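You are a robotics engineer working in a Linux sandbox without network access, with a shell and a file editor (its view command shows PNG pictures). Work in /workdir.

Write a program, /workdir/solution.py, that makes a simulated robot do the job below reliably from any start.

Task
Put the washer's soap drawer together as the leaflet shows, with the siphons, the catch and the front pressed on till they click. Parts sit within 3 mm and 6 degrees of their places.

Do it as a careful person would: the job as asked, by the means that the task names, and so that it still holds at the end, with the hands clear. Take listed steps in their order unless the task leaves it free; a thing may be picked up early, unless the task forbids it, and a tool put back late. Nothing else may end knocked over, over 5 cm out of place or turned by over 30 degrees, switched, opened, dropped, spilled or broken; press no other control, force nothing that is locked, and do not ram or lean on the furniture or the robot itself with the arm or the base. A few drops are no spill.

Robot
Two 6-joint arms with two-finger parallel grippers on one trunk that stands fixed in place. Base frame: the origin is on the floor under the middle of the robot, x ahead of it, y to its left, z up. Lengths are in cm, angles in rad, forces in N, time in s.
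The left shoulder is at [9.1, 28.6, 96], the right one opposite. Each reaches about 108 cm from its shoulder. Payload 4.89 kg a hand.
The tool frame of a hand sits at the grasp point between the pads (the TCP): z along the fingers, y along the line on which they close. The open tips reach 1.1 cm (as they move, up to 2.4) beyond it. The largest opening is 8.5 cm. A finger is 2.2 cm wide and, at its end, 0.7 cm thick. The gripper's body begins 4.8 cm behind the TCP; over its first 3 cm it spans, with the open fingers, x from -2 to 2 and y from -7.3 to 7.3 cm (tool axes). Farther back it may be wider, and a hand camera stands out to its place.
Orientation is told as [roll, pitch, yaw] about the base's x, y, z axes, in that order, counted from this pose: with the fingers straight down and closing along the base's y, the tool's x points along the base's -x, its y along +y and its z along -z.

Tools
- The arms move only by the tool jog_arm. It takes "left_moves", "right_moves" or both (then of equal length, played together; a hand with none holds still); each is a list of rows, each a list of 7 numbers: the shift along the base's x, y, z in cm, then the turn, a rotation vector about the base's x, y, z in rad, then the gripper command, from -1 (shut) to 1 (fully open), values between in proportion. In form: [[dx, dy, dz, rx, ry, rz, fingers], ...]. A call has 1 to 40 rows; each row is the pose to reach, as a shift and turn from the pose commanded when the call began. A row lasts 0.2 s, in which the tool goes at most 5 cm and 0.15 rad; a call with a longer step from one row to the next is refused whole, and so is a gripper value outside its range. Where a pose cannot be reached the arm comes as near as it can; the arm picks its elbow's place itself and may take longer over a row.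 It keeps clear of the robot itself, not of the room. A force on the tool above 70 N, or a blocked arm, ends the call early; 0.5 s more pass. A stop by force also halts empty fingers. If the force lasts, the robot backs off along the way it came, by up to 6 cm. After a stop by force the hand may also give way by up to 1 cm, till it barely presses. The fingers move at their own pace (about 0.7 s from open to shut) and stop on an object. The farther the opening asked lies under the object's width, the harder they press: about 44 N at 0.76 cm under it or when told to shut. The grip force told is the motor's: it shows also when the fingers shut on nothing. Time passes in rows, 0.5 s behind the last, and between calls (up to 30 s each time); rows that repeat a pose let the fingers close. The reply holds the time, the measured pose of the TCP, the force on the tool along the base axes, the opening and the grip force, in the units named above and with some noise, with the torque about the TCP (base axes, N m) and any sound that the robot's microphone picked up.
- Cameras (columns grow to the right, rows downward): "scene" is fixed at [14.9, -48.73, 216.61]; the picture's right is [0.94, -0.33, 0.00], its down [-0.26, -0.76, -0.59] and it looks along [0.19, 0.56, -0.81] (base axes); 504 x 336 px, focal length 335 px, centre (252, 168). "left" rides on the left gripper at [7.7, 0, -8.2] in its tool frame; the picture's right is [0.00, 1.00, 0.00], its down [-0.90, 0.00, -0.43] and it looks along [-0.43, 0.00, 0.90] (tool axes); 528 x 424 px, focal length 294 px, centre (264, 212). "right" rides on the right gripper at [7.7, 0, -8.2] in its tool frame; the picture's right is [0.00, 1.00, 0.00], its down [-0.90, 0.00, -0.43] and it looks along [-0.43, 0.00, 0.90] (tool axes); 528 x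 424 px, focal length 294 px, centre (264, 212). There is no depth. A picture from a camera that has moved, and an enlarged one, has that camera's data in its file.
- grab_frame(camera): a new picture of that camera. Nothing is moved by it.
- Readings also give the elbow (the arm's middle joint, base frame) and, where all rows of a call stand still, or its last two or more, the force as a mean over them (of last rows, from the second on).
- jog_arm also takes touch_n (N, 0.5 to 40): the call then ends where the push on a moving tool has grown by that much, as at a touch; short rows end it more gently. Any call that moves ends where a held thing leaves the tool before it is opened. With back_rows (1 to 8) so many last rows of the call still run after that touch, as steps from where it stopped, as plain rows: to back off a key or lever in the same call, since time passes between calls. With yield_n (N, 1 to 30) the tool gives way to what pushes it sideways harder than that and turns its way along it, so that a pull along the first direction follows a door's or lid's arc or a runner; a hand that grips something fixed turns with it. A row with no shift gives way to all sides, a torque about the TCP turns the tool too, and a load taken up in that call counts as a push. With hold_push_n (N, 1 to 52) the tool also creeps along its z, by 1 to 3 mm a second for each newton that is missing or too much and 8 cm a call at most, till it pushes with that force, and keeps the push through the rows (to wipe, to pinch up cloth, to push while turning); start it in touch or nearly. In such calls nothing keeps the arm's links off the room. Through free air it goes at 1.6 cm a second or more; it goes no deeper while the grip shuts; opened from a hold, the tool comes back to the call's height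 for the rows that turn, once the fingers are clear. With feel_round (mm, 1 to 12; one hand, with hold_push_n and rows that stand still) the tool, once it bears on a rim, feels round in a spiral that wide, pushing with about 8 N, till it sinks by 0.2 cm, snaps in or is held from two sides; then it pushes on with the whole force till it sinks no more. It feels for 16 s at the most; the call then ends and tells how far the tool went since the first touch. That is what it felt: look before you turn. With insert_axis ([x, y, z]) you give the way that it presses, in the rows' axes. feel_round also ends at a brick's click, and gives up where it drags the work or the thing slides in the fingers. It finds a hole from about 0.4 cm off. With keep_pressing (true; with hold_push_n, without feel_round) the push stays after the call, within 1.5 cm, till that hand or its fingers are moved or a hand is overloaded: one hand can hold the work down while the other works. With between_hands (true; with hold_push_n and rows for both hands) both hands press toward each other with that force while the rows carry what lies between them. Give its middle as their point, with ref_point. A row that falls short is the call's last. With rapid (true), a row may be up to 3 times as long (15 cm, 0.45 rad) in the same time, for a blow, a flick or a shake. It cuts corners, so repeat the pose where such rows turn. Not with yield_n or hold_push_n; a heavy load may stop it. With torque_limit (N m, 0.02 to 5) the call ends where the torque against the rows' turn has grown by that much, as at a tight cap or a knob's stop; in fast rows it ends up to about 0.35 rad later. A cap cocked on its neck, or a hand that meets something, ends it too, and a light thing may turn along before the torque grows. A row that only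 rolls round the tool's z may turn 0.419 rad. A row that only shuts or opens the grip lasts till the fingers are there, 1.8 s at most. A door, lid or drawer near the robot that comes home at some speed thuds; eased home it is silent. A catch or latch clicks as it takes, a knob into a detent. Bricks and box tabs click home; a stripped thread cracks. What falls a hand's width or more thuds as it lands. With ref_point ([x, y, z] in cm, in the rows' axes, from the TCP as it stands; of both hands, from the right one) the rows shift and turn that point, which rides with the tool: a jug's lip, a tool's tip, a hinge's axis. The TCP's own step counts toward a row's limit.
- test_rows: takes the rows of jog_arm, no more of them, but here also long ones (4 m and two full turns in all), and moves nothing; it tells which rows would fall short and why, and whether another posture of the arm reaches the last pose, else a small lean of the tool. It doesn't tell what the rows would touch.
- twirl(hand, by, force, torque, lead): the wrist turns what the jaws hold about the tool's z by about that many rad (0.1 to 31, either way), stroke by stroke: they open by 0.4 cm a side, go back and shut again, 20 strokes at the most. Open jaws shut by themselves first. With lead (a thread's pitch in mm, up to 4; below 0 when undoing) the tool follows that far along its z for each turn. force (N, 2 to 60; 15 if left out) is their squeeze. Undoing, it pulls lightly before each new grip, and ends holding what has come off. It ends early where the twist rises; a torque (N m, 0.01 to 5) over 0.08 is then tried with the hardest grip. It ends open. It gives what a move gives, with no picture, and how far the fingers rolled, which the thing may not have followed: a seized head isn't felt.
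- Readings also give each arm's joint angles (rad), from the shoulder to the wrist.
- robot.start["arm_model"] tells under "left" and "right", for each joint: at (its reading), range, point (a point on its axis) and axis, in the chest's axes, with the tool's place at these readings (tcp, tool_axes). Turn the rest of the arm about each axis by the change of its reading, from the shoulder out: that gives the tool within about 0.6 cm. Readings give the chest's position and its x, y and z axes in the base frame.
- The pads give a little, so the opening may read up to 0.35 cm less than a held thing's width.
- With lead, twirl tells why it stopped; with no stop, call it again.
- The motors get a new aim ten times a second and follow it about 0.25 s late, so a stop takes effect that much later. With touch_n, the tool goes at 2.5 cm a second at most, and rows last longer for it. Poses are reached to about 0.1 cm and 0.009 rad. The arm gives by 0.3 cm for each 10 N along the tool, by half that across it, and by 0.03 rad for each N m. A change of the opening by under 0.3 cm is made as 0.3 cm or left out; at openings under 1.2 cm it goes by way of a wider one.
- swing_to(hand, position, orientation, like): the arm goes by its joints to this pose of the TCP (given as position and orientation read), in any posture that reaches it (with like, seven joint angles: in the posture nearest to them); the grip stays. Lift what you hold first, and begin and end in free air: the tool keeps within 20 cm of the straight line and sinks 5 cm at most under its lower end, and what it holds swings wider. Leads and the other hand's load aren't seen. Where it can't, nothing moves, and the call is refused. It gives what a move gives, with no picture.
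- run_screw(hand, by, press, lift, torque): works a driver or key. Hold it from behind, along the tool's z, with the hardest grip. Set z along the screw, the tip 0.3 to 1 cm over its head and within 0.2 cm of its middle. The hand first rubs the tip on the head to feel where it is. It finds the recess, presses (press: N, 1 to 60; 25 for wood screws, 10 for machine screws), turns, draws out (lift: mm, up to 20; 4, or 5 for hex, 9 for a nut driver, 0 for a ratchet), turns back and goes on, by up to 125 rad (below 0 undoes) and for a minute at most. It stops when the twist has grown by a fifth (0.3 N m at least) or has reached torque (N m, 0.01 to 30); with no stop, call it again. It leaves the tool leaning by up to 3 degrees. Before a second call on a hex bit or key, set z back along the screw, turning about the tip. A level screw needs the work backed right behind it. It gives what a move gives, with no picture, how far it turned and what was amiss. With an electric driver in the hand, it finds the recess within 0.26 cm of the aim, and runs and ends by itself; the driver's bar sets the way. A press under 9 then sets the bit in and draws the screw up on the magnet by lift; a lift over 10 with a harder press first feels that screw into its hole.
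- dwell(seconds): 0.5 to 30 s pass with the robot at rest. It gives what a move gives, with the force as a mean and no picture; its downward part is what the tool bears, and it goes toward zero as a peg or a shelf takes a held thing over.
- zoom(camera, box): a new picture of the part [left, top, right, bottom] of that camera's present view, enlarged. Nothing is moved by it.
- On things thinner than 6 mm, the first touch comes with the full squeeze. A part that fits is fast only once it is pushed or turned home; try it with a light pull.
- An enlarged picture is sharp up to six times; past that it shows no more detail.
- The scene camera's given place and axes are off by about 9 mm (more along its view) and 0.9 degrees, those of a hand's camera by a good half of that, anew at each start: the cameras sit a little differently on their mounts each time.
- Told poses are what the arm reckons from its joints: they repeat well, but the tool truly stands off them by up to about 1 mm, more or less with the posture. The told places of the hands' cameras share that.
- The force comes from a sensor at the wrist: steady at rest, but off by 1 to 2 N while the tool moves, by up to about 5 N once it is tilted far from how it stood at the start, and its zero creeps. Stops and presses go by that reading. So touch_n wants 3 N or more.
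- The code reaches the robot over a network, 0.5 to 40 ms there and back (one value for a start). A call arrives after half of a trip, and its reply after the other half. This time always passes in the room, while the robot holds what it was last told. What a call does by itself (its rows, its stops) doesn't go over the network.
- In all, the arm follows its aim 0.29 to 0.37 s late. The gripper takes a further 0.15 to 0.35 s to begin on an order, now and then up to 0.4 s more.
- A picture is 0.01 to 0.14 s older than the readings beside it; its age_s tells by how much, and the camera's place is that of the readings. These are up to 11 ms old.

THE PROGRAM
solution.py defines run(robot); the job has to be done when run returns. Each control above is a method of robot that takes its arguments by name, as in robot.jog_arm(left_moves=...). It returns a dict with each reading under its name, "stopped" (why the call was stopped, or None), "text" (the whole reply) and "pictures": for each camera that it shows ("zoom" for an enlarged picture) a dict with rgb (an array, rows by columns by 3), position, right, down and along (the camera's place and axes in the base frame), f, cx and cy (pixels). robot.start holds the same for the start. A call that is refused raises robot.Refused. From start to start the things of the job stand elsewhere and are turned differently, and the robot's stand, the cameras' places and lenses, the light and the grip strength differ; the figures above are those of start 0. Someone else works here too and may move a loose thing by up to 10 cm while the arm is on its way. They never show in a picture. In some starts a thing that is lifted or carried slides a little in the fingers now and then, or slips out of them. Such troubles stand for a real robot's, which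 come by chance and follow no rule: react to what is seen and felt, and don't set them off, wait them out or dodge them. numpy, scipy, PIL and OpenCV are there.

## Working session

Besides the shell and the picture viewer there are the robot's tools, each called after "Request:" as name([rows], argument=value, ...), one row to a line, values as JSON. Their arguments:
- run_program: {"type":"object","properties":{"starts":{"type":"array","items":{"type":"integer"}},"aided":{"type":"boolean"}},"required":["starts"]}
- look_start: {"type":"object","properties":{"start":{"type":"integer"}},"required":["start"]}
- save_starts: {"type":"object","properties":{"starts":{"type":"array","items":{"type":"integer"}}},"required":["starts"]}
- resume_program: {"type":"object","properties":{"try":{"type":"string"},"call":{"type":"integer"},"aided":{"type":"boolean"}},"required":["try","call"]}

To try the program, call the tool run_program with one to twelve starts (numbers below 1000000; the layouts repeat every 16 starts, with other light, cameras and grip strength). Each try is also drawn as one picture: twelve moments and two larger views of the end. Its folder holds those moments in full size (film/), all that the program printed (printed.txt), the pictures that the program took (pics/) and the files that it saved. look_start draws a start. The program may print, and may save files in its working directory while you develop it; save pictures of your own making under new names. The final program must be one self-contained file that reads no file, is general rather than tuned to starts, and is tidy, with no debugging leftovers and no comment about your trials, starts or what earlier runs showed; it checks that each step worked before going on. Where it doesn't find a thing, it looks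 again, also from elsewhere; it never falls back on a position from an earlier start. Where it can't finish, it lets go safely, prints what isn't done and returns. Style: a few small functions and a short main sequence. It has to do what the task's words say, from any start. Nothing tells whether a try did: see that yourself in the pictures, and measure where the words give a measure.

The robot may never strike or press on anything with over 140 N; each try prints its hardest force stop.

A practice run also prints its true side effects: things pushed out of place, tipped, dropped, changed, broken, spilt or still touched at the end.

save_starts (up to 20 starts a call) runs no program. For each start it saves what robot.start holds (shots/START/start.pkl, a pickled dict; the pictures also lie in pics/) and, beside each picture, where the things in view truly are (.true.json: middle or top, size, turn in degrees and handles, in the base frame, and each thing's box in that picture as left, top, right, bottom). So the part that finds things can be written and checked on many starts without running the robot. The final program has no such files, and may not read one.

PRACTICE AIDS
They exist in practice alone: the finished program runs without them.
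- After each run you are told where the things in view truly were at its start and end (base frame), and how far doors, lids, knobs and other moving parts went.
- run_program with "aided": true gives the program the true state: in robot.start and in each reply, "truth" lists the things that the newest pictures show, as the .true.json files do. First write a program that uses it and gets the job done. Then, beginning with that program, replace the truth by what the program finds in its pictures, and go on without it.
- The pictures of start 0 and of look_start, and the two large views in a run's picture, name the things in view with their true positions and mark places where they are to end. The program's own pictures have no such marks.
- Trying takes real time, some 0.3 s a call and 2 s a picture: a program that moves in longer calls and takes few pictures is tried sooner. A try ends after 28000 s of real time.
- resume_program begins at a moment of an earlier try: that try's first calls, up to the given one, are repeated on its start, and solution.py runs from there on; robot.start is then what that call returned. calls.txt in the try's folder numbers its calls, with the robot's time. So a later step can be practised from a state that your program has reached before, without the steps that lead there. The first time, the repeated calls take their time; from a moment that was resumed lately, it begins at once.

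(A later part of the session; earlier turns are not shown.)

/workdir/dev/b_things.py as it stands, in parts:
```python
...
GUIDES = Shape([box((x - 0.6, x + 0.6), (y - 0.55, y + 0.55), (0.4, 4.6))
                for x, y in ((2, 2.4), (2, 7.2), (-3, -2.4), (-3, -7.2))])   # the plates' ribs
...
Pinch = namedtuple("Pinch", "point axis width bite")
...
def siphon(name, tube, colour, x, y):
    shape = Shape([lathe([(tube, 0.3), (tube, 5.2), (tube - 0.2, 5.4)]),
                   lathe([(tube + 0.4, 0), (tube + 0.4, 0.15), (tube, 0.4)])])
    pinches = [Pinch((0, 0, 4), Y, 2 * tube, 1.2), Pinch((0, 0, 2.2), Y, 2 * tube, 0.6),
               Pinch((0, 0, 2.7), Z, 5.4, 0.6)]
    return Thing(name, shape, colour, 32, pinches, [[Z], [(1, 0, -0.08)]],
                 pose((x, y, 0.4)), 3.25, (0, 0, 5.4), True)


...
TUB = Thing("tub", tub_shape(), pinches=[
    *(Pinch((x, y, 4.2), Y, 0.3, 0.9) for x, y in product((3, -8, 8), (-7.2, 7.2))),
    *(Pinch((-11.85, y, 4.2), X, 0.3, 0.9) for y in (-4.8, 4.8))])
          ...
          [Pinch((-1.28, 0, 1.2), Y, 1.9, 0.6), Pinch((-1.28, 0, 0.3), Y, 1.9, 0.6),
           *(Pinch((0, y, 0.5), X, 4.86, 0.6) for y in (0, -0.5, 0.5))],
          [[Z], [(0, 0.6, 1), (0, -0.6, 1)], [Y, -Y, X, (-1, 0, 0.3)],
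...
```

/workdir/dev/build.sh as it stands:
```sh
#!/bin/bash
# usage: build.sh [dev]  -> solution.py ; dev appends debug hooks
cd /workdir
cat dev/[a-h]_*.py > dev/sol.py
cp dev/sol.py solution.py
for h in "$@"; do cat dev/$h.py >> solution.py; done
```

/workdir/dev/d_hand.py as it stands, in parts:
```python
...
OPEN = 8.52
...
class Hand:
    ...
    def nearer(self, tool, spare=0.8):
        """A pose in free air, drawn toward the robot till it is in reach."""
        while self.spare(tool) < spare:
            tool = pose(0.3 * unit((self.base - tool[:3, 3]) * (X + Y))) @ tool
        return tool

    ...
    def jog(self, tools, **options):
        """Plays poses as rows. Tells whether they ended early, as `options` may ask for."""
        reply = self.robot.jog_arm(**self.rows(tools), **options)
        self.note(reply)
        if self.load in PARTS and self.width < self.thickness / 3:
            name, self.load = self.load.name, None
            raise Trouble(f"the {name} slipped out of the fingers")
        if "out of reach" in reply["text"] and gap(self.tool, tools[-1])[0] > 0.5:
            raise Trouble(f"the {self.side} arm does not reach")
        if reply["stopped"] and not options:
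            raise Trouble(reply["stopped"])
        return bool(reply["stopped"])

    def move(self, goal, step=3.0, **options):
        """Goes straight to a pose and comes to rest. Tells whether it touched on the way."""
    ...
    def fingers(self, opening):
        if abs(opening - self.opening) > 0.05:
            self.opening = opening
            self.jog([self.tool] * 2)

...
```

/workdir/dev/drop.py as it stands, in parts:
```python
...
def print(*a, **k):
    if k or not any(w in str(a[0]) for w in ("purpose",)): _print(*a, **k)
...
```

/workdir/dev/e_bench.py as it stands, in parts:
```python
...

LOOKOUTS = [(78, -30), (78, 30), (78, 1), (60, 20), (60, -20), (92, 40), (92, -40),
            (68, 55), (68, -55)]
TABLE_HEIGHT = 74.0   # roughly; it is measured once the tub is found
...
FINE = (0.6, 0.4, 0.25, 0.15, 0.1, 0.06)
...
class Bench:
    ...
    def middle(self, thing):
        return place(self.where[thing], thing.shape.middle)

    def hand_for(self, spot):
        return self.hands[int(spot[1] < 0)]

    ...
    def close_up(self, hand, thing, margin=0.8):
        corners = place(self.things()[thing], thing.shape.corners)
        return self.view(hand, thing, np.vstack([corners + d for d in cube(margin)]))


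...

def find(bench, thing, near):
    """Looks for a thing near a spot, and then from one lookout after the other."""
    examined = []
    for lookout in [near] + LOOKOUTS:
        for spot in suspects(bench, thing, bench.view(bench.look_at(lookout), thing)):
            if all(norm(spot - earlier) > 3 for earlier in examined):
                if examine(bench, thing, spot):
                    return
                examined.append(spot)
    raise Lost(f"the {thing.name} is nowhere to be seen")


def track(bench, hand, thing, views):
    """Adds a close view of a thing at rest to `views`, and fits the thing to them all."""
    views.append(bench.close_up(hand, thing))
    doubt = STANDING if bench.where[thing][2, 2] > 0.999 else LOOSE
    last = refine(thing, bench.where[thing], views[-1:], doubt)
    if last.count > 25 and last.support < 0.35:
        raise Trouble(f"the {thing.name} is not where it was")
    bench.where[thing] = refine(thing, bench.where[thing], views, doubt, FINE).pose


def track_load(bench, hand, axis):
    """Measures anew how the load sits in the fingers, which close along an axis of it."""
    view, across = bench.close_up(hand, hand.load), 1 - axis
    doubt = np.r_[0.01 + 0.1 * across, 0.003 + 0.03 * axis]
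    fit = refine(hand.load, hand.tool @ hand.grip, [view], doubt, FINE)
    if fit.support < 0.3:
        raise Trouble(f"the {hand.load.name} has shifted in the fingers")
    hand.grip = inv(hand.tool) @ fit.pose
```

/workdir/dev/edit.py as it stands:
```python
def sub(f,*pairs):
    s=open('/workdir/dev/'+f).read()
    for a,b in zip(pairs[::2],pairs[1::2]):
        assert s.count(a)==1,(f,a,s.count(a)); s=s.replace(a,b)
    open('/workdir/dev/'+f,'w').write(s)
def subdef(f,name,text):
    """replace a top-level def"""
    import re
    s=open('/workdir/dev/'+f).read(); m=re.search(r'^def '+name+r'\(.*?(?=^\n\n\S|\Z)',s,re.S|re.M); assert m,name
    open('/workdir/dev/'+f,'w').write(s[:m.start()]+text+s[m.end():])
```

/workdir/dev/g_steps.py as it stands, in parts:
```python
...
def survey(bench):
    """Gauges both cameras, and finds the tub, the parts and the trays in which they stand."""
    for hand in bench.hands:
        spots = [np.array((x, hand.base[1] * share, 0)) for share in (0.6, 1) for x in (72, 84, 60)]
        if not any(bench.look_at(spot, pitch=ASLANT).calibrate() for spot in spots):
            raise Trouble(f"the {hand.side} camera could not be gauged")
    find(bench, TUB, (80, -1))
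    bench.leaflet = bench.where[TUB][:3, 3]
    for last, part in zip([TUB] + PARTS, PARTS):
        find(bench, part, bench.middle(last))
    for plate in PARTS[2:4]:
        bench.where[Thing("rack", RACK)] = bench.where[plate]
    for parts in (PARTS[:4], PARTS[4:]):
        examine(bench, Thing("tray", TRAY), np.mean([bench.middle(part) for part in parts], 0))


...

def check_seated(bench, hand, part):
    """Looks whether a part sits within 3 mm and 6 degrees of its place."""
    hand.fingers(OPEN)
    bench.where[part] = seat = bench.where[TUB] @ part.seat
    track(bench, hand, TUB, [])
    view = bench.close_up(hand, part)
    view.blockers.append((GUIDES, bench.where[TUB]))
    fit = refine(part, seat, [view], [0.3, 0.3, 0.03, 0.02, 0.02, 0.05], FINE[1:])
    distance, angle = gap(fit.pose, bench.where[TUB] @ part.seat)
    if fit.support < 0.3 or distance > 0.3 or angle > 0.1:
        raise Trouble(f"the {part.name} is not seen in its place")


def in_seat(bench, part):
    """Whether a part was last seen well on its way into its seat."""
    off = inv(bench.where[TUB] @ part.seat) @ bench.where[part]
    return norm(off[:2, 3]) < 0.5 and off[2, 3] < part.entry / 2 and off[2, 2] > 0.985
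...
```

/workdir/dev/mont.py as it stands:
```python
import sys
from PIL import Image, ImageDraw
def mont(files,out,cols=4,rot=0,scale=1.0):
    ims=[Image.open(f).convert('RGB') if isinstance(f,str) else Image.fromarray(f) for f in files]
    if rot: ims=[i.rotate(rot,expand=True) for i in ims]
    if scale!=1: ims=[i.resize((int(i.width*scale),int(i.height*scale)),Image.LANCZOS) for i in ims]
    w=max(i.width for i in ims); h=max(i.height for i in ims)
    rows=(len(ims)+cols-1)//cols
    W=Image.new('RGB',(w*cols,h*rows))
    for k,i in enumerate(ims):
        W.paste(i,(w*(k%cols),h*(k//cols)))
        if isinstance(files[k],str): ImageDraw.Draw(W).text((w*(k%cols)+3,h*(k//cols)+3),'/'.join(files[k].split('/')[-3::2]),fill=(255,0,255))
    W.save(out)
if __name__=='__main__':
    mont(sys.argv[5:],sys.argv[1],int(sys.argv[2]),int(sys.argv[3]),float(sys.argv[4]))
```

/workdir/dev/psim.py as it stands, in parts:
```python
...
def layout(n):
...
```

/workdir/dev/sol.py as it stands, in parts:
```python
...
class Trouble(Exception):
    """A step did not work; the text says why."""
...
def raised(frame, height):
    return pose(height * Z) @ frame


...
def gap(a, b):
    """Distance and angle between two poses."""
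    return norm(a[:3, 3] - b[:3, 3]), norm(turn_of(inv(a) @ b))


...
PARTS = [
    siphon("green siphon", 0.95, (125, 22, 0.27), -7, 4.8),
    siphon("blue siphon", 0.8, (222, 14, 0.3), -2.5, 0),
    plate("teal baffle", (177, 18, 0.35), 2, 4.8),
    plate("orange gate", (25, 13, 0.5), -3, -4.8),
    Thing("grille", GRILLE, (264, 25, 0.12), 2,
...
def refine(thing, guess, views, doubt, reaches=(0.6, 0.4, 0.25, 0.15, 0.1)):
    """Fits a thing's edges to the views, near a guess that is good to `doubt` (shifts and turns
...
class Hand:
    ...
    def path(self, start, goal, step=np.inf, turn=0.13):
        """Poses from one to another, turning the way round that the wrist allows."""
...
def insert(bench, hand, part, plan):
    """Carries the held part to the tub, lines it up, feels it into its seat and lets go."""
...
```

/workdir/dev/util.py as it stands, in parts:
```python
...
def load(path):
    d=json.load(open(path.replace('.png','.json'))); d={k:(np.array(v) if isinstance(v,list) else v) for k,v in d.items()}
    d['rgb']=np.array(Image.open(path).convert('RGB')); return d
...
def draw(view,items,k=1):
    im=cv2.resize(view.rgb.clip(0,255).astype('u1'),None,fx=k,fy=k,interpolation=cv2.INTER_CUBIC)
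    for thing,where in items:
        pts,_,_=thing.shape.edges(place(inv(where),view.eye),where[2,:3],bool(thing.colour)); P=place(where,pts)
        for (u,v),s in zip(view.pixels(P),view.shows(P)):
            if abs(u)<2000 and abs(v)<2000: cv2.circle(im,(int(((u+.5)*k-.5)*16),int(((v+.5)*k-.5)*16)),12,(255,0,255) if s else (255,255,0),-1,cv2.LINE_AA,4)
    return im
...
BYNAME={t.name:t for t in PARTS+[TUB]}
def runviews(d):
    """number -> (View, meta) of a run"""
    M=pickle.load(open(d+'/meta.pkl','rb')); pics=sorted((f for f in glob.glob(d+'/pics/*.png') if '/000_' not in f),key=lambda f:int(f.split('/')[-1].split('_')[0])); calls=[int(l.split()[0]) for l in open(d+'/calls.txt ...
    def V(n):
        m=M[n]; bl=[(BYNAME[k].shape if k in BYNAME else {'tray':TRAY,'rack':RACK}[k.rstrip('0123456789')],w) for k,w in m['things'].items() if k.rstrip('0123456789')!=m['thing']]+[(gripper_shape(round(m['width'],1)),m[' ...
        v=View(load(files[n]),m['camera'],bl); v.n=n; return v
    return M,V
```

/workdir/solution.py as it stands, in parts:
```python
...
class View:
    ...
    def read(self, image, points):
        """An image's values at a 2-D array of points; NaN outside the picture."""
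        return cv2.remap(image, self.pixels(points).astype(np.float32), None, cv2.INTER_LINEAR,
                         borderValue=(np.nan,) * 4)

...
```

```bash
cd /workdir; for s in 105 106 107 108 109 110 111 112; do python3 dev/sum.py runs/023_start$s | awk 'NR==1{print;next} NR==2{next} /DROP|NOPLAN|!!|SETDOWN/{print}' | sed -E 's/ \| L.*(ck[0-9]+)/ \1/; s/p[-0-9,>]+ c0.00 t.. t.. t.. DROP/DROP/' | cut -c1-210 | awk '{k=$2$3$4$5; c[k]++; if(c[k]<=2)print}'; done; python3 - <<'E'
import sys; sys.path.insert(0,'/workdir/dev')
from util import *
def last(d,name,k=-2): return sorted(glob.glob(f'/workdir/runs/{d}/ov/*{name}_ex.jpg'),key=lambda f:int(f.split('/')[-1].split('_')[0]))[k]
def near(d,name,n): return [f for f in sorted(glob.glob(f'/workdir/runs/{d}/ov/*{name}_ex.jpg'),key=lambda f:int(f.split('/')[-1].split('_')[0]))][-3:]
mont(near('023_start105','siphon',0)+near('023_start105','catch',0)+near('023_start110','siphon',0),'/tmp/a.png',3,0,0.7)
E
```

```text
== runs/023_start105
88 green : TUB p0,0,-101>0,0,-101 c0.00 T86 T89 T79 DROP ex89@83,9,77 up0.0,0.0,1.0 tt0
165 green : NOPLAN NOPLAN !!165 advance the green siphon cannot be gripped as it lies ex85@83,9,77 up-0.0,-0.0,1.0 tt0
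184 green : NOPLAN NOPLAN !!184 advance the green siphon cannot be gripped as it lies ex88@83,9,77 up0.0,-0.0,1.0 tt0
410 catch: DROP ex80@78,6,76 up-0.8,0.1,0.6 tt123
450 catch: NOPLAN NOPLAN !!450 advance the catch cannot be gripped as it lies ex85@78,6,76 up-0.8,0.0,0.5 tt123
468 catch: NOPLAN NOPLAN !!468 advance the catch cannot be gripped as it lies ex84@78,6,76 up-0.8,-0.0,0.6 tt123
486 catch: NOPLAN NOPLAN !!486 advance the catch cannot be gripped as it lies ex91@78,7,76 up-0.8,0.0,0.6 tt123
504 catch: NOPLAN NOPLAN !!504 advance the catch cannot be gripped as it lies exFAIL37 ex91@78,7,76 up-0.8,0.0,0.6 tt123
531 catch: NOPLAN NOPLAN !!531 advance the catch cannot be gripped as it lies ex71@78,7,77 up0.9,0.0,-0.3 tt123
549 catch: NOPLAN NOPLAN !!549 advance the catch cannot be gripped as it lies
549 front: DROP ex85@88,-27,76 up1.0,0.0,0.2 tt81
581 front: NOPLAN p15,43,-74>0,-45,90 c1.45 t87 t85 t82 SETDOWN ex78@79,-27,83 up-0.0,1.0,-0.0 tt90
617 front: NOPLAN p0,-45,2>0,45,-45 c0.00 t80 t88 t84 SETDOWN ex89@78,-27,78 up-0.0,0.0,1.0 tt0
== runs/023_start106
132 blue s: DROP exFAIL18 ex79@72,11,77 up-0.0,-0.0,1.0 tt0
227 teal b: DROP ex87@68,32,77 up-0.1,0.0,1.0 tt8
418 front: DROP ex92@74,-30,78 up-0.0,-0.0,1.0 tt0
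== runs/023_start107
88 green : TUB p0,0,76>0,0,76 c0.00 T90 T94 T97 DROP ex89@81,8,75 up1.0,-0.0,-0.1 tt93
165 green : NOPLAN p-4,-11,-109>-5,0,67 c1.00 t96 t96 t95 SETDOWN ex91@69,22,76 up1.0,0.0,-0.1 tt93
222 green : NOPLAN p0,-37,-24>0,56,22 c1.15 t84 t56 t53 SETDOWN ex98@69,22,77 up0.0,0.0,1.0 tt0
371 teal b: DROP ex84@72,1,76 up0.8,0.6,-0.0 tt90
409 teal b: NOPLAN p0,-4,-13>7,34,71 c1.45 t82 t83 t92 SETDOWN ex86@69,22,75 up1.0,-0.0,0.1 tt83
497 orange: p0,0,-98>0,0,-105 c0.00 !!501 track the orange gate is not where it was ex99@81,30,77 up0.1,-0.0,1.0 tt8
566 grille: DROP ex98@72,-28,75 up0.0,-0.0,1.0 tt0
== runs/023_start108
168 teal b: DROP ex92@82,-6,79 up1.0,0.0,0.2 tt81
250 orange: DROP ex88@85,41,75 up1.0,0.3,-0.1 tt93
289 orange: NOPLAN p3,4,90>-6,-11,-89 c1.00 t91 t91 t91 SETDOWN ex90@71,31,75 up1.0,0.0,0.1 tt83
407 catch: DROP ex98@72,-47,75 up-0.0,0.0,1.0 tt0
446 catch: p0,0,108>0,0,79 c0.00 t96 t96 !!454 track the catch is not where it was ex98@77,-47,75 up-0.0,0.0,1.0 tt0
== runs/023_start109
128 blue s: DROP exFAIL17 ex71@75,11,77 up0.0,-0.1,1.0 tt0
268 orange: DROP ex84@85,19,74 up1.0,-0.0,0.1 tt83
425 front: DROP exFAIL33 exFAIL33 exFAIL26 exFAIL33 ex76@68,-14,76 up-0.9,0.0,0.3 tt72
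491 front: NOPLAN p-22,-32,2>0,56,-45 c2.15 t78 t75 t83 SETDOWN !!502 set_down stopped in row 14 (right hand): the held thing left the tool; the comm SETDOWN !!503 set_down the front slipped out of the fingers 
523 front: NOPLAN p7,-33,165>0,56,90 c1.45 t85 t82 t66 SETDOWN ex73@69,-28,83 up-0.0,1.0,-0.0 tt90
565 front: NOPLAN p0,-34,0>0,56,-23 c0.00 t88 t88 t90 SETDOWN ex80@69,-28,78 up-0.0,0.0,1.0 tt0
== runs/023_start110
89 green : TUB p0,0,92>0,0,92 c0.00 T94 T95 T99 DROP ex99@80,28,77 up0.0,-0.0,1.0 tt0
203 blue s: DROP ex91@82,10,77 up-0.0,-0.0,1.0 tt0
252 blue s: NOPLAN NOPLAN !!252 advance the blue siphon cannot be gripped as it lies ex89@82,10,77 up-0.0,-0.0,1.0 tt0
272 blue s: NOPLAN NOPLAN !!272 advance the blue siphon cannot be gripped as it lies ex88@82,10,77 up0.0,0.0,1.0 tt0
291 blue s: p0,23,-90>0,23,14 c2.05 t97 t00 t49 !!305 take the fingers did not close on the blue siphon ex88@82,10,77 up0.0,0.0,1.0 tt0
493 catch: DROP ex95@80,-16,75 up0.0,0.0,1.0 tt0
536 catch: NOPLAN p0,22,-52>0,22,-90 c1.15 t94 t96 t93 SETDOWN ex98@83,-30,75 up-0.0,-0.0,1.0 tt0
== runs/023_start111
206 teal b: DROP ex51@80,6,78 up0.3,-0.9,0.0 tt161
246 teal b: NOPLAN p-18,0,23>22,0,158 c1.00 t36 t40 !!253 take MET teal baffle ex52@80,6,78 up0.3,-0.9,0.0 tt160
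274 teal b: NOPLAN p21,21,-151>23,21,8 c1.90 !!278 track the teal baffle is not where it was ex51@80,6,78 up0.3,-0.9,-0.0 tt160
296 teal b: NOPLAN p20,-11,-162>22,-10,-5 c2.60 t53 t61 t63 SETDOWN ex86@78,25,75 up1.0,-0.0,0.1 tt83
344 teal b: p-2,-26,-89>0,56,76 c0.45 t42 !!350 track the teal baffle is not where it was ex85@78,25,75 up1.0,-0.1,0.1 tt83
451 grille: DROP ex98@70,-25,75 up0.0,-0.0,-1.0 tt0
496 grille: NOPLAN p0,-22,-49>0,31,0 c1.00 t92 t99 t98 SETDOWN ex97@74,-33,75 up0.0,0.8,-0.6 tt126
548 grille: NOPLAN p0,-36,0>0,40,-45 c1.00 t98 t91 t97 SETDOWN ex99@74,-33,76 up-0.0,-0.0,1.0 tt0
680 front: DROP exFAIL50 exFAIL34 ex78@74,-16,77 up-0.0,-0.0,1.0 tt0
== runs/023_start112
152 blue s: DROP ex99@84,28,75 up1.0,-0.0,-0.1 tt94
194 blue s: NOPLAN p-3,0,-56>-5,0,90 c1.00 t98 t97 t96 SETDOWN ex98@85,43,75 up1.0,0.0,-0.1 tt94
244 blue s: NOPLAN p0,-37,0>0,56,90 c1.45 t95 t78 t45 SETDOWN ex99@85,43,77 up-0.0,-0.0,1.0 tt0
425 grille: p0,0,89>0,0,90 c0.00 t99 !!432 track the grille is not where it was ex92@91,-21,76 up-0.0,-0.0,1.0 tt0
465 grille: p0,0,1>0,0,0 c1.00 t97 t99 t00 DROP ex98@82,-16,76 up-0.0,-0.3,1.0 tt15
556 catch: p0,0,89>0,0,90 c0.00 t98 t97 t97 | L96(+0.19,+0.00,-5) T00 L97(-0.00,+0.03,-1) T97 i !!588 insert the right arm does not reach SETDOWN ex99@85,-28,75 up-0.0,0.0,1.0 tt0
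665 front: DROP ex93@95,-24,78 up-0.0,-0.0,1.0 tt0
```

View /tmp/a.png

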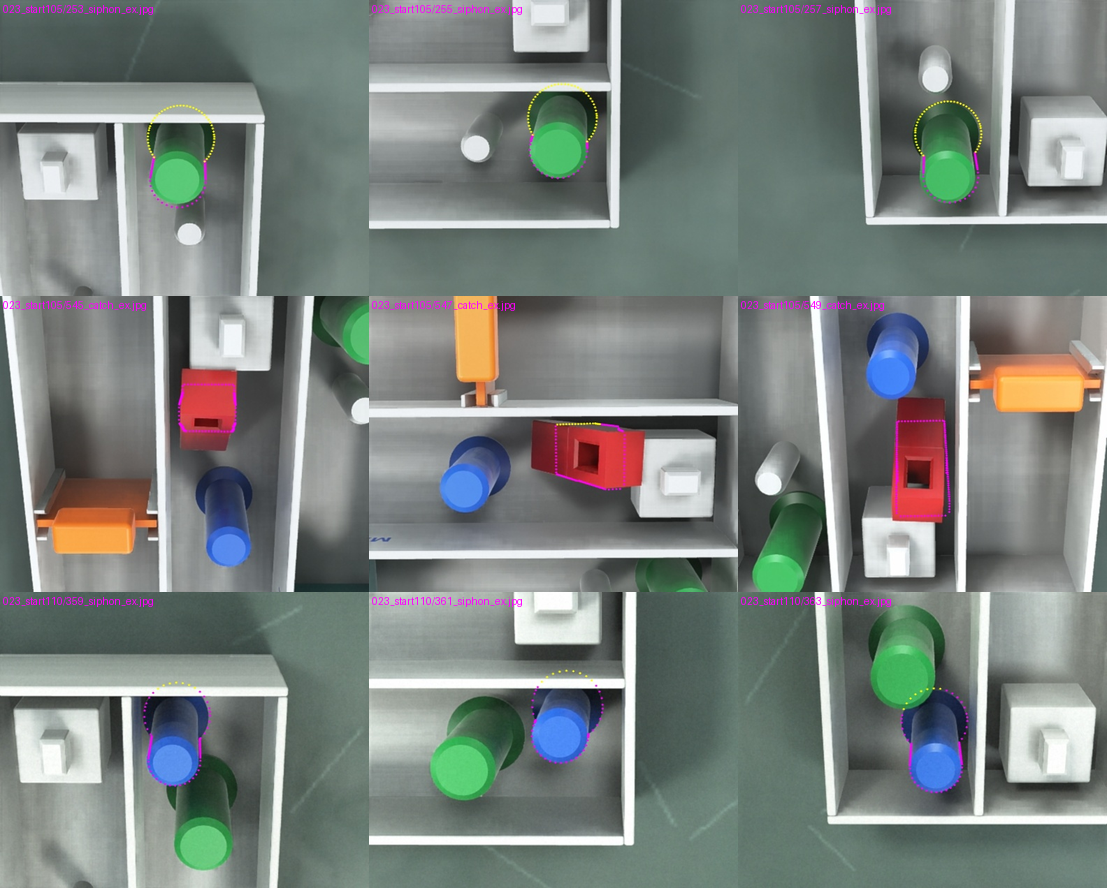

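```bash
cd /workdir; sed -n '/\[57[4-9] /p;/\[58[0-9] /p' runs/023_start112/log.txt | cut -c1-250; python3 - <<'E'
import sys; sys.path.insert(0,'/workdir/dev')
from util import *
M,V=runviews('runs/023_start111')
ks=[k for k in M if 344<k<=350]; print(ks)
th=PARTS[2]
mont([draw(V(k),[(th,M[k]['things'][th.name])]) for k in ks],'/tmp/a.png',2,0,0.9)
E
```

```text
[574   965]     jog r 7 [ 85.21 -27.18  85.5 ] [0.0, 0.007, 1.546] F [-0.2, -1.0, -0.2] w 1.89   
[575   968]     jog r 16 [77.61  9.5  85.63] [-0.01, 0.005, 1.569] F [-0.7, -1.2, 0.3] w 1.89   
[576   968]   load catch 0.96 shift(tool) [0.19 0.   0.  ] turn [-0.01 -5.49  0.02] [77.68  8.26 83.39] yaw -90.0 up [-0.1   0.01  1.  ] ERR [ 0.08  0.16 -0.01] truth yaw -90.0 tilt 4
[577   968]   track tub 1.00 1.00 single-joint [0.03 0.   0.  ] [77.73  2.68 76.65] yaw -90.4 up [-0. -0.  1.] ERR [0.13 0.18 0.15] truth yaw -90.0 tilt 0
[578   970]     jog r 3 [76.6  12.01 84.94] [0.0, 0.101, 1.559] F [-0.4, -1.6, 0.1] w 1.89   
[579   971]     jog r 4 [77.73 12.92 82.56] [0.001, 0.1, 1.567] F [-1.1, -0.8, 0.1] w 1.89   
[580   971]   load catch 0.97 shift(tool) [-0.    0.    0.03] turn [ 0.01 -1.28  0.03] [77.75 11.48 80.39] yaw -90.3 up [-0.02 -0.    1.  ] ERR [ 0.05  0.08 -0.11] truth yaw -90.0 tilt 2
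[581   971]   track tub 0.97 0.98 single-joint [-0.03 -0.03 -0.03] [77.73  2.62 76.64] yaw -90.2 up [ 0. -0.  1.] ERR [0.13 0.12 0.14] truth yaw -90.0 tilt 0
[582   973]     jog r 2 [77.49 12.8  82.54] [-0.005, 0.12, 1.567] F [-0.7, -1.0, 0.4] w 1.89   right hand out of reach, approached as far as the arm can: row 2 (row 2: joint 3 at its end (1 is at the shoul 
[583   974]     jog r 2 [77.58 12.93 82.4 ] [-0.005, 0.119, 1.568] F [-0.5, -1.0, 0.4] w 1.89   
[584   974]     jog r 2 [77.58 12.93 82.41] [-0.005, 0.119, 1.568] F [-0.7, -1.0, 0.6] w 1.89   right hand out of reach, approached as far as the arm can: row 1 (row 1: joint 3 at its end (1 is at the shoul 
[585   976]     jog r 2 [77.68 12.92 82.4 ] [-0.007, 0.119, 1.568] F [-0.6, -0.7, 0.4] w 1.89   
[586   977]     jog r 2 [77.65 13.07 82.52] [-0.011, 0.115, 1.567] F [-0.5, -0.9, 0.1] w 1.89   
[587   978]     jog r 2 [77.74 13.02 82.4 ] [-0.011, 0.115, 1.567] F [-0.7, -0.8, 0.2] w 1.89   
[588   980]     jog r 9 [77.55 12.82 80.98] [0.002, 0.122, 1.567] F [-2.0, -1.8, 4.1] w 1.89 {'touch_n': 6} stopped in row 9 (right hand): the force on the tool changed right hand out of reach, approached as far as the arm can: row 9 (row 9: joint 3 
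[588   980] TROUBLE in insert the right arm does not reach
[588   980] empty_hands
[588   980] set_down
[589   982]     jog r 5 [76.37 11.86 85.21] [0.002, 0.125, 1.567] F [-0.3, -0.6, -0.4] w 1.89   
[347, 350]
```

View /tmp/a.png

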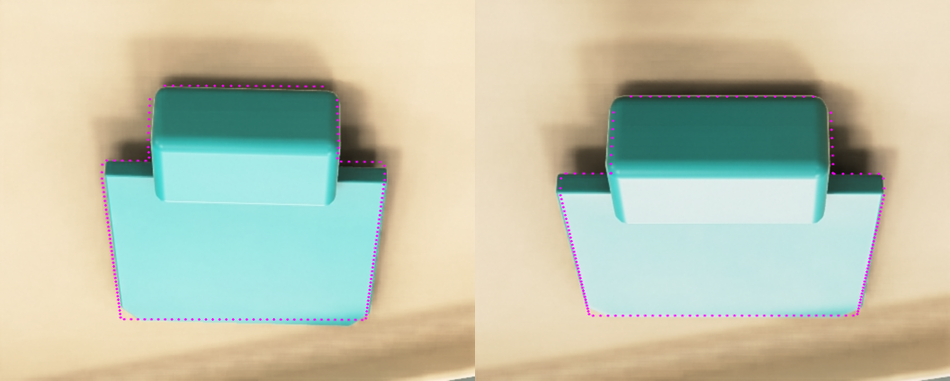

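```bash
cd /workdir; python3 - <<'E'
import glob,re,collections,numpy as np
S=collections.defaultdict(list)
for f in glob.glob('runs/02[23]_*/log.txt')+glob.glob('runs/01[6-9]_*/log.txt')+glob.glob('runs/02[01]_*/log.txt'):
    for l in open(f):
        m=re.search(r'\] check (.*?) (\d\.\d\d) \[(.*?)\] \[(.*?)\]',l)
        if m: S['check '+m[1]].append((float(m[2]),np.linalg.norm([float(x) for x in m[3].split()]),np.linalg.norm([float(x) for x in m[4].split()]),f[5:18]))
        m=re.search(r'\]   (track|load) (.*?) (\d\.\d\d) ',l)
        if m: S[m[1]+' '+m[2]].append((float(m[3]),0,0,f[5:18]))
for k in sorted(S):
    v=S[k]; s=sorted(x[0] for x in v); print(k,len(v),'support low',s[:4],'median',s[len(s)//2], *(('dist',np.sort([x[1] for x in v])[-3:].round(2),'ang',np.sort([x[2] for x in v])[-2:].round(1)) if 'check' in k else ()))
E
grep -h "hold_push" runs/02[23]_*/log.txt | grep HEARD | sed -E "s/.*hold_push_n': ([0-9]+).*HEARD (.*)/\1 \2/" | sort | uniq -c; grep -h HEARD runs/02[23]_*/log.txt | grep -v hold_push | sed -E 's/.*HEARD//' | sort | uniq -c;  for d in runs/02[23]_*; do python3 dev/sum.py $d | grep -o " i i[ i]*" | tr '\n' ';'; done
```

```text
check blue siphon 21 support low [0.52, 0.57, 0.57, 0.65] median 0.74 dist [0.06 0.09 0.09] ang [1.2 1.7]
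check catch 19 support low [0.89, 0.91, 0.92, 0.94] median 0.98 dist [0.07 0.07 0.08] ang [1.3 1.3]
check front 19 support low [0.92, 0.94, 0.94, 0.94] median 0.98 dist [0.1  0.21 0.22] ang [0.7 0.8]
check green siphon 23 support low [0.48, 0.5, 0.54, 0.54] median 0.57 dist [0.06 0.06 0.08] ang [0.9 1.3]
check grille 24 support low [0.38, 0.41, 0.57, 0.89] median 0.97 dist [0.08 0.09 0.1 ] ang [0.5 0.6]
check orange gate 22 support low [0.32, 0.49, 0.53, 0.89] median 0.98 dist [0.22 0.26 0.29] ang [4.  4.4]
check teal baffle 21 support low [0.54, 0.8, 0.87, 0.89] median 0.94 dist [0.18 0.19 0.27] ang [3.5 4.7]
load blue siphon 42 support low [0.76, 0.77, 0.78, 0.79] median 0.94
load catch 40 support low [0.77, 0.88, 0.93, 0.94] median 0.99
load front 38 support low [0.76, 0.78, 0.81, 0.81] median 0.91
load green siphon 46 support low [0.78, 0.81, 0.82, 0.82] median 0.92
load grille 48 support low [0.93, 0.93, 0.95, 0.95] median 1.0
load orange gate 45 support low [0.3, 0.53, 0.55, 0.59] median 0.89
load teal baffle 42 support low [0.4, 0.4, 0.68, 0.7] median 0.85
track blue siphon 126 support low [0.0, 0.0, 0.37, 0.39] median 0.77
track catch 134 support low [0.87, 0.88, 0.92, 0.92] median 0.97
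track front 143 support low [0.35, 0.66, 0.68, 0.72] median 0.92
track green siphon 131 support low [0.51, 0.52, 0.52, 0.52] median 0.8
track grille 102 support low [0.79, 0.89, 0.91, 0.92] median 0.99
track orange gate 90 support low [0.45, 0.54, 0.56, 0.57] median 0.92
track teal baffle 99 support low [0.36, 0.4, 0.42, 0.42] median 0.84
track tub 511 support low [0.51, 0.52, 0.52, 0.53] median 0.94
     27 20 snap
     17 30 snap
      7 40 snap
 i i ; i i i ; i i ;
```

```bash
cd /workdir; grep -H "\] check \(teal\|orange\|grille\|front\)" runs/02[23]_*/log.txt | python3 -c "
import sys,re,numpy as np
for l in sys.stdin:
    m=re.search(r'\] check (.*?) (\d\.\d\d) \[(.*?)\] \[(.*?)\]',l)
    if float(m[2])<.6 or np.linalg.norm([float(x) for x in m[3].split()])>.15 or np.linalg.norm([float(x) for x in m[4].split()])>2: print(l.strip()[5:].replace('/log.txt',''))
"; grep -H "\]   load \(teal\|orange\).* 0\.[3-5]. shift" runs/02[23]_*/log.txt | cut -c6-150;  grep -H "\]   track \(teal\|front\|blue\)[a-z ]* 0\.[0-3]. " runs/02[23]_*/log.txt | cut -c6-150
```

```text
022_start103:[238   406] check teal baffle 0.93 [ 0.16 -0.1  -0.  ] [-0.55 -3.41  0.18]
022_start103:[279   461] check orange gate 0.89 [ 0.16 -0.07 -0.03] [-0.33 -3.46 -0.04]
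022_start72:[243   414] check teal baffle 0.87 [ 0.01 -0.18 -0.02] [-1.48 -0.78 -0.57]
023_start108:[407   709] check grille 0.38 [ 0.05 -0.07 -0.01] [-0.05  0.06 -0.12]
023_start110:[493  1063] check grille 0.57 [ 0.06  0.03 -0.02] [ 0.07 -0.18  0.18]
023_start112:[378   642] check teal baffle 0.80 [0.24 0.09 0.09] [ 0.59 -4.69  0.16]
023_start112:[425   703] check orange gate 0.98 [ 0.26  0.02 -0.02] [-0.29 -4.38 -0.05]
023_start112:[735  1238] check front 1.00 [-0.21  0.   -0.07] [-0.14  0.09  0.37]
023_start107/log.txt:[473   858]   load teal baffle 0.40 shift(tool) [-0.01 -0.   -0.01] turn [ 0.16  0.16 -0.22] [ 79.31 -10.96  85.34] yaw 75.7
023_start107/log.txt:[477   861]   load teal baffle 0.40 shift(tool) [-0.  0. -0.] turn [ 0.1   0.01 -0.14] [79.93 -8.01 82.4 ] yaw 75.4 up [-0. 
023_start109/log.txt:[315   545]   load orange gate 0.53 shift(tool) [-0.07 -0.    0.08] turn [-0.05 -0.16  0.04] [69.06  5.59 85.57] yaw -109.7 
023_start106/log.txt:[192   353]   track blue siphon 0.39 0.62 single-joint [-0.23  0.01 -0.24] [72.05 10.94 77.1 ] yaw 171.4 up [-0. -0.  1.] ER
023_start109/log.txt:[188   359]   track blue siphon 0.00 0.43 single-joint [-0.04  0.38 -0.19] [75.49 10.52 77.31] yaw 133.7 up [-0.03  0.08  1.
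023_start109/log.txt:[190   362]   track blue siphon 0.00 0.74 single-joint [0.33 0.62 0.14] [75.81 10.59 77.22] yaw 133.8 up [-0.1  -0.04  0.99]
023_start111/log.txt:[249   444]   track teal baffle 0.36 0.37 single-joint [-0.    0.1  -0.01] [80.25  6.84 78.84] yaw -55.4 up [ 0.31 -0.93 -0.
```

```bash
cd /workdir; sed -n '/\[36[0-9] /p;/\[37[0-8] /p' runs/023_start112/log.txt | cut -c1-200; python3 - <<'E'
import sys; sys.path.insert(0,'/workdir/dev')
from util import *
g=lambda d,p: glob.glob(f'/workdir/runs/{d}/ov/{p}')[0]
mont([g('023_start112','378*ck*'),g('023_start112','425*ck*'),g('023_start112','735*ck*'),g('023_start108','407*ck*'),g('023_start107','477*ld*'),g('022_start103','238*ck*')],'/tmp/a.png',3,0,0.8)
M=pickle.load(open('/workdir/runs/023_start112/meta.pkl','rb')); print({k:(v['centre'],v['yaw'],v['tilt']) for k,v in M[735]['truth'].items()})
E
```

```text
[360   617]     jog l 2 [82.23  0.75 86.59] [0.007, 0.026, -1.571] F [0.5, -1.3, 0.8] w 2.8   
[361   618]     jog l 2 [82.32  0.74 86.68] [0.007, 0.026, -1.571] F [0.2, -1.2, 0.9] w 2.8   
[362   619]     jog l 2 [82.3   0.63 86.67] [0.007, 0.026, -1.571] F [-0.2, -0.8, 0.8] w 2.8   
[363   620]     jog l 2 [82.21  0.64 86.7 ] [0.007, 0.026, -1.571] F [0.1, -1.4, 0.6] w 2.8   
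[364   621]     jog l 2 [82.31  0.75 86.64] [0.007, 0.026, -1.571] F [0.1, -0.6, 0.7] w 2.8   
[365   622]     jog l 2 [82.3   0.65 86.63] [0.007, 0.026, -1.571] F [0.1, -0.9, 0.4] w 2.8   
[366   627]     jog l 22 [82.32  0.67 81.53] [0.007, 0.026, -1.573] F [-0.2, -0.6, 2.4] w 2.8 {'touch_n': 6}  
[367   628]     jog l 2 [82.29  0.7  81.46] [0.005, 0.017, -1.582] F [0.3, -0.8, 1.1] w 3.68   
[368   630]     jog l 6 [82.27  0.59 85.51] [0.005, 0.017, -1.582] F [-0.5, -0.4, 0.6] w 3.68   
[368   630] press_home teal baffle
[369   631]     jog l 2 [82.32  0.87 84.97] [-0.002, 0.002, -1.58] F [-0.1, -0.5, 1.0] w 3.68   
[370   632]     jog l 2 [82.34  0.88 84.3 ] [0.0, 0.004, -1.58] F [-0.5, -1.2, 1.9] w 3.68   
[371   634]     jog l 2 [82.34  0.88 84.31] [0.0, 0.004, -1.58] F [-0.1, -1.2, 1.2] w 0.0   
[372   635]     jog l 3 [82.33  0.89 83.46] [0.0, 0.004, -1.58] F [0.4, -0.5, 1.8] w 0.0   
[373   637]     jog l 7 [82.41  0.84 82.56] [-0.004, -0.005, -1.579] F [-0.1, -0.7, 1.9] w 0.0 {'touch_n': 5} stopped in row 7 (left hand): the force on the tool changed  
[374   639]     jog l 6 [82.42  0.83 82.55] [-0.002, -0.005, -1.579] F [-1.9, 0.1, 8.1] w 0.0 {'hold_push_n': 8}  
[375   640]     jog l 6 [82.32  0.87 88.95] [0.001, 0.002, -1.58] F [0.3, -1.1, 1.0] w 0.0   
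[376   642]     jog l 2 [82.33  0.88 88.95] [0.001, 0.002, -1.58] F [0.3, -1.0, 1.2] w 8.51   
[377   642]   track tub 0.98 0.98 single-joint [-0.  0.  0.] [77.69  2.41 76.59] yaw -90.1 up [0. 0. 1.] ERR [ 0.19 -0.09  0.09] truth yaw -90.0 tilt 0
[378   642] check teal baffle 0.80 [0.24 0.09 0.09] [ 0.59 -4.69  0.16]
[378   642] advance orange gate
{'tub': ([77.4, 2.3, 76.5], -89.0, 0), 'orange gate': ([72.6, 5.7, 77.3], -89.0, 0), 'teal baffle': ([82.3, 0.8, 77.3], -89.0, 0), 'grille': ([77.5, -5.9, 78.9], -89.0, 0), 'blue siphon': ([77.4, 5.2, 77.1], 128.0, 0), 'green siphon': ([82.1, 9.8, 77.1], -105.0, 0), 'catch': ([77.3, 11.1, 78.6], -89.0, 0), 'front': ([77.6, -10.9, 77.4], -89.0, 0)}
```

View /tmp/a.png

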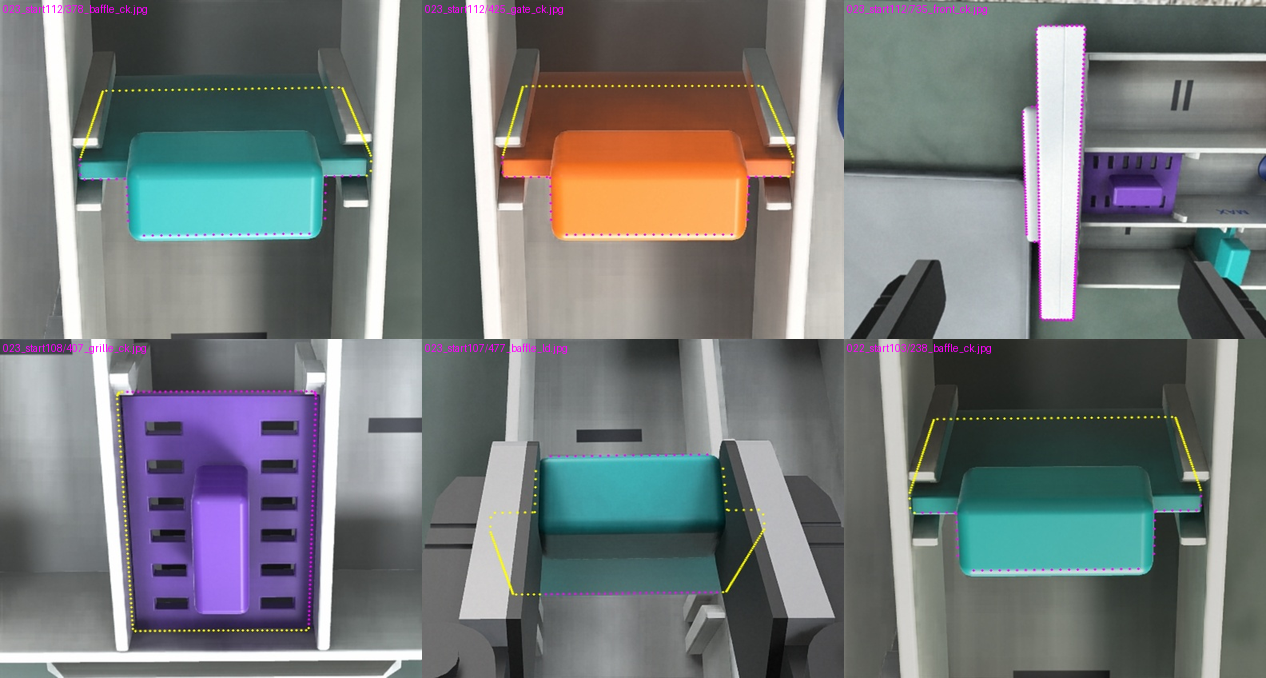

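```bash
cd /workdir/dev; cat > /tmp/e6.py <<'E'
import sys; sys.path.insert(0,'/workdir/dev')
from edit import *
subdef('g_steps.py','check_seated','''def check_seated(bench, hand, part):
    """Looks whether a part sits within 3 mm and 6 degrees of its place; in doubt, from higher up."""
    hand.fingers(OPEN)
    views = []
    for _ in range(3):
        bench.where[part] = bench.where[TUB] @ part.seat
        track(bench, hand, TUB, views)
        seat, view = bench.where[TUB] @ part.seat, bench.close_up(hand, part)
        view.blockers.append((GUIDES, bench.where[TUB]))
        fit = refine(part, seat, [view], [0.3, 0.3, 0.03, 0.005, 0.005, 0.05], FINE[1:])
        distance, angle = gap(fit.pose, seat)
        if fit.support > 0.3 and distance < 0.3 and angle < 0.1:
            return
        hand.move(hand.nearer(raised(hand.tool, 6)))
    raise Trouble(f"the {part.name} is not seen in its place")
''')
sub('e_bench.py','last.support < 0.35:','last.support < thing.proof / 2:','    if fit.support < 0.3:','    if fit.support < hand.load.proof / 2:',
'''LOOKOUTS = [(78, -30), (78, 30), (78, 1), (60, 20), (60, -20), (92, 40), (92, -40),
            (68, 55), (68, -55)]''','''LOOKOUTS = [(80, -1), (78, -30), (78, 30), (60, 20), (60, -20), (92, 40), (92, -40),
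            (68, 55), (68, -55)]''',
'''def find(bench, thing, near):
    """Looks for a thing near a spot, and then from one lookout after the other."""
    examined = []
    for lookout in [near] + LOOKOUTS:''','''def find(bench, thing, *near):
    """Looks for a thing near the spots given, and then from one lookout after the other."""
    examined = []
    for lookout in [*near, *LOOKOUTS]:''')
sub('g_steps.py','find(bench, TUB, (80, -1))','find(bench, TUB)')
sub('d_hand.py','''        if self.load in PARTS and self.width < self.thickness / 3:''','''        if self.load and (self.width < self.thickness / 3 or "left the tool" in reply["text"]):''')
sub('b_things.py','''    pinches = [Pinch((0, 0, 4), Y, 2 * tube, 1.2), Pinch((0, 0, 2.2), Y, 2 * tube, 0.6),
               Pinch((0, 0, 2.7), Z, 5.4, 0.6)]''','''    pinches = [Pinch((0, 0, 4), Y, 2 * tube, 1.2), Pinch((0, 0, 2.2), Y, 2 * tube, 0.6),
               Pinch((0, 0, 4.9), Y, 2 * tube, 0.29), Pinch((0, 0, 2.7), Z, 5.4, 0.6)]''',
'''           *(Pinch((0, y, 0.5), X, 4.86, 0.6) for y in (0, -0.5, 0.5))],''','''           *(Pinch((0, y, 0.5), X, 4.86, 0.6) for y in (0, -0.5, 0.5)),
           Pinch((-1.9, 0, 0.8), Z, 1.6, 0.6)],''')
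E
python3 /tmp/e6.py; cat > p2.py <<'E'
from psim import *
def state(d,n,start):
    M=pickle.load(open(f'/workdir/runs/{d}/meta.pkl','rb')); th=M[min(k for k in M if k>n)]['things']; b=layout(start%16)
    for k,w in th.items():
        if k in BYNAME: b.where[BYNAME[k]]=w
    return b
if __name__=='__main__':
  for d,n,s,k in(('023_start105',165,105,0),('023_start110',252,110,1),('023_start105',450,105,5),('022_start72',360,72,5)):
    b=state(d,n,s); b.done=PARTS[:k]; p=PARTS[k]; h=b.hand_for(b.middle(p))
    for f in(plan_fitting,plan_righting):
        r=f(b,h,p); print(d,p.name,f.__name__,r and (r.grasp.pinch,r.grasp.cost,r.opening,r.goal[2,:3]))
E
python3 p2.py
```

```text
023_start105 green siphon plan_fitting (Pinch(point=(0, 0, 4.9), axis=array([0., 1., 0.]), width=1.9, bite=0.29), np.float64(1.0), 4.5, array([ 0.001, -0.001,  1.   ]))
023_start105 green siphon plan_righting (Pinch(point=(0, 0, 4.9), axis=array([0., 1., 0.]), width=1.9, bite=0.29), np.float64(1.0), 4.5, array([0., 0., 1.]))
023_start110 blue siphon plan_fitting (Pinch(point=(0, 0, 4.9), axis=array([0., 1., 0.]), width=1.6, bite=0.29), np.float64(1.0), 4.2, array([ 0.004, -0.   ,  1.   ]))
023_start110 blue siphon plan_righting (Pinch(point=(0, 0, 4.9), axis=array([0., 1., 0.]), width=1.6, bite=0.29), np.float64(1.0), 4.2, array([0., 0., 1.]))
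023_start105 catch plan_fitting None
023_start105 catch plan_righting None
022_start72 catch plan_fitting None
022_start72 catch plan_righting (Pinch(point=(0, -0.5, 0.5), axis=array([1., 0., 0.]), width=4.86, bite=0.6), np.float64(1.7), 7.460000000000001, array([ 0., -1.,  0.]))
```

```bash
cd /workdir
dev/build.sh hook; python3 -c "import ast;ast.parse(open('solution.py').read())"
```

```text
(no output)
```

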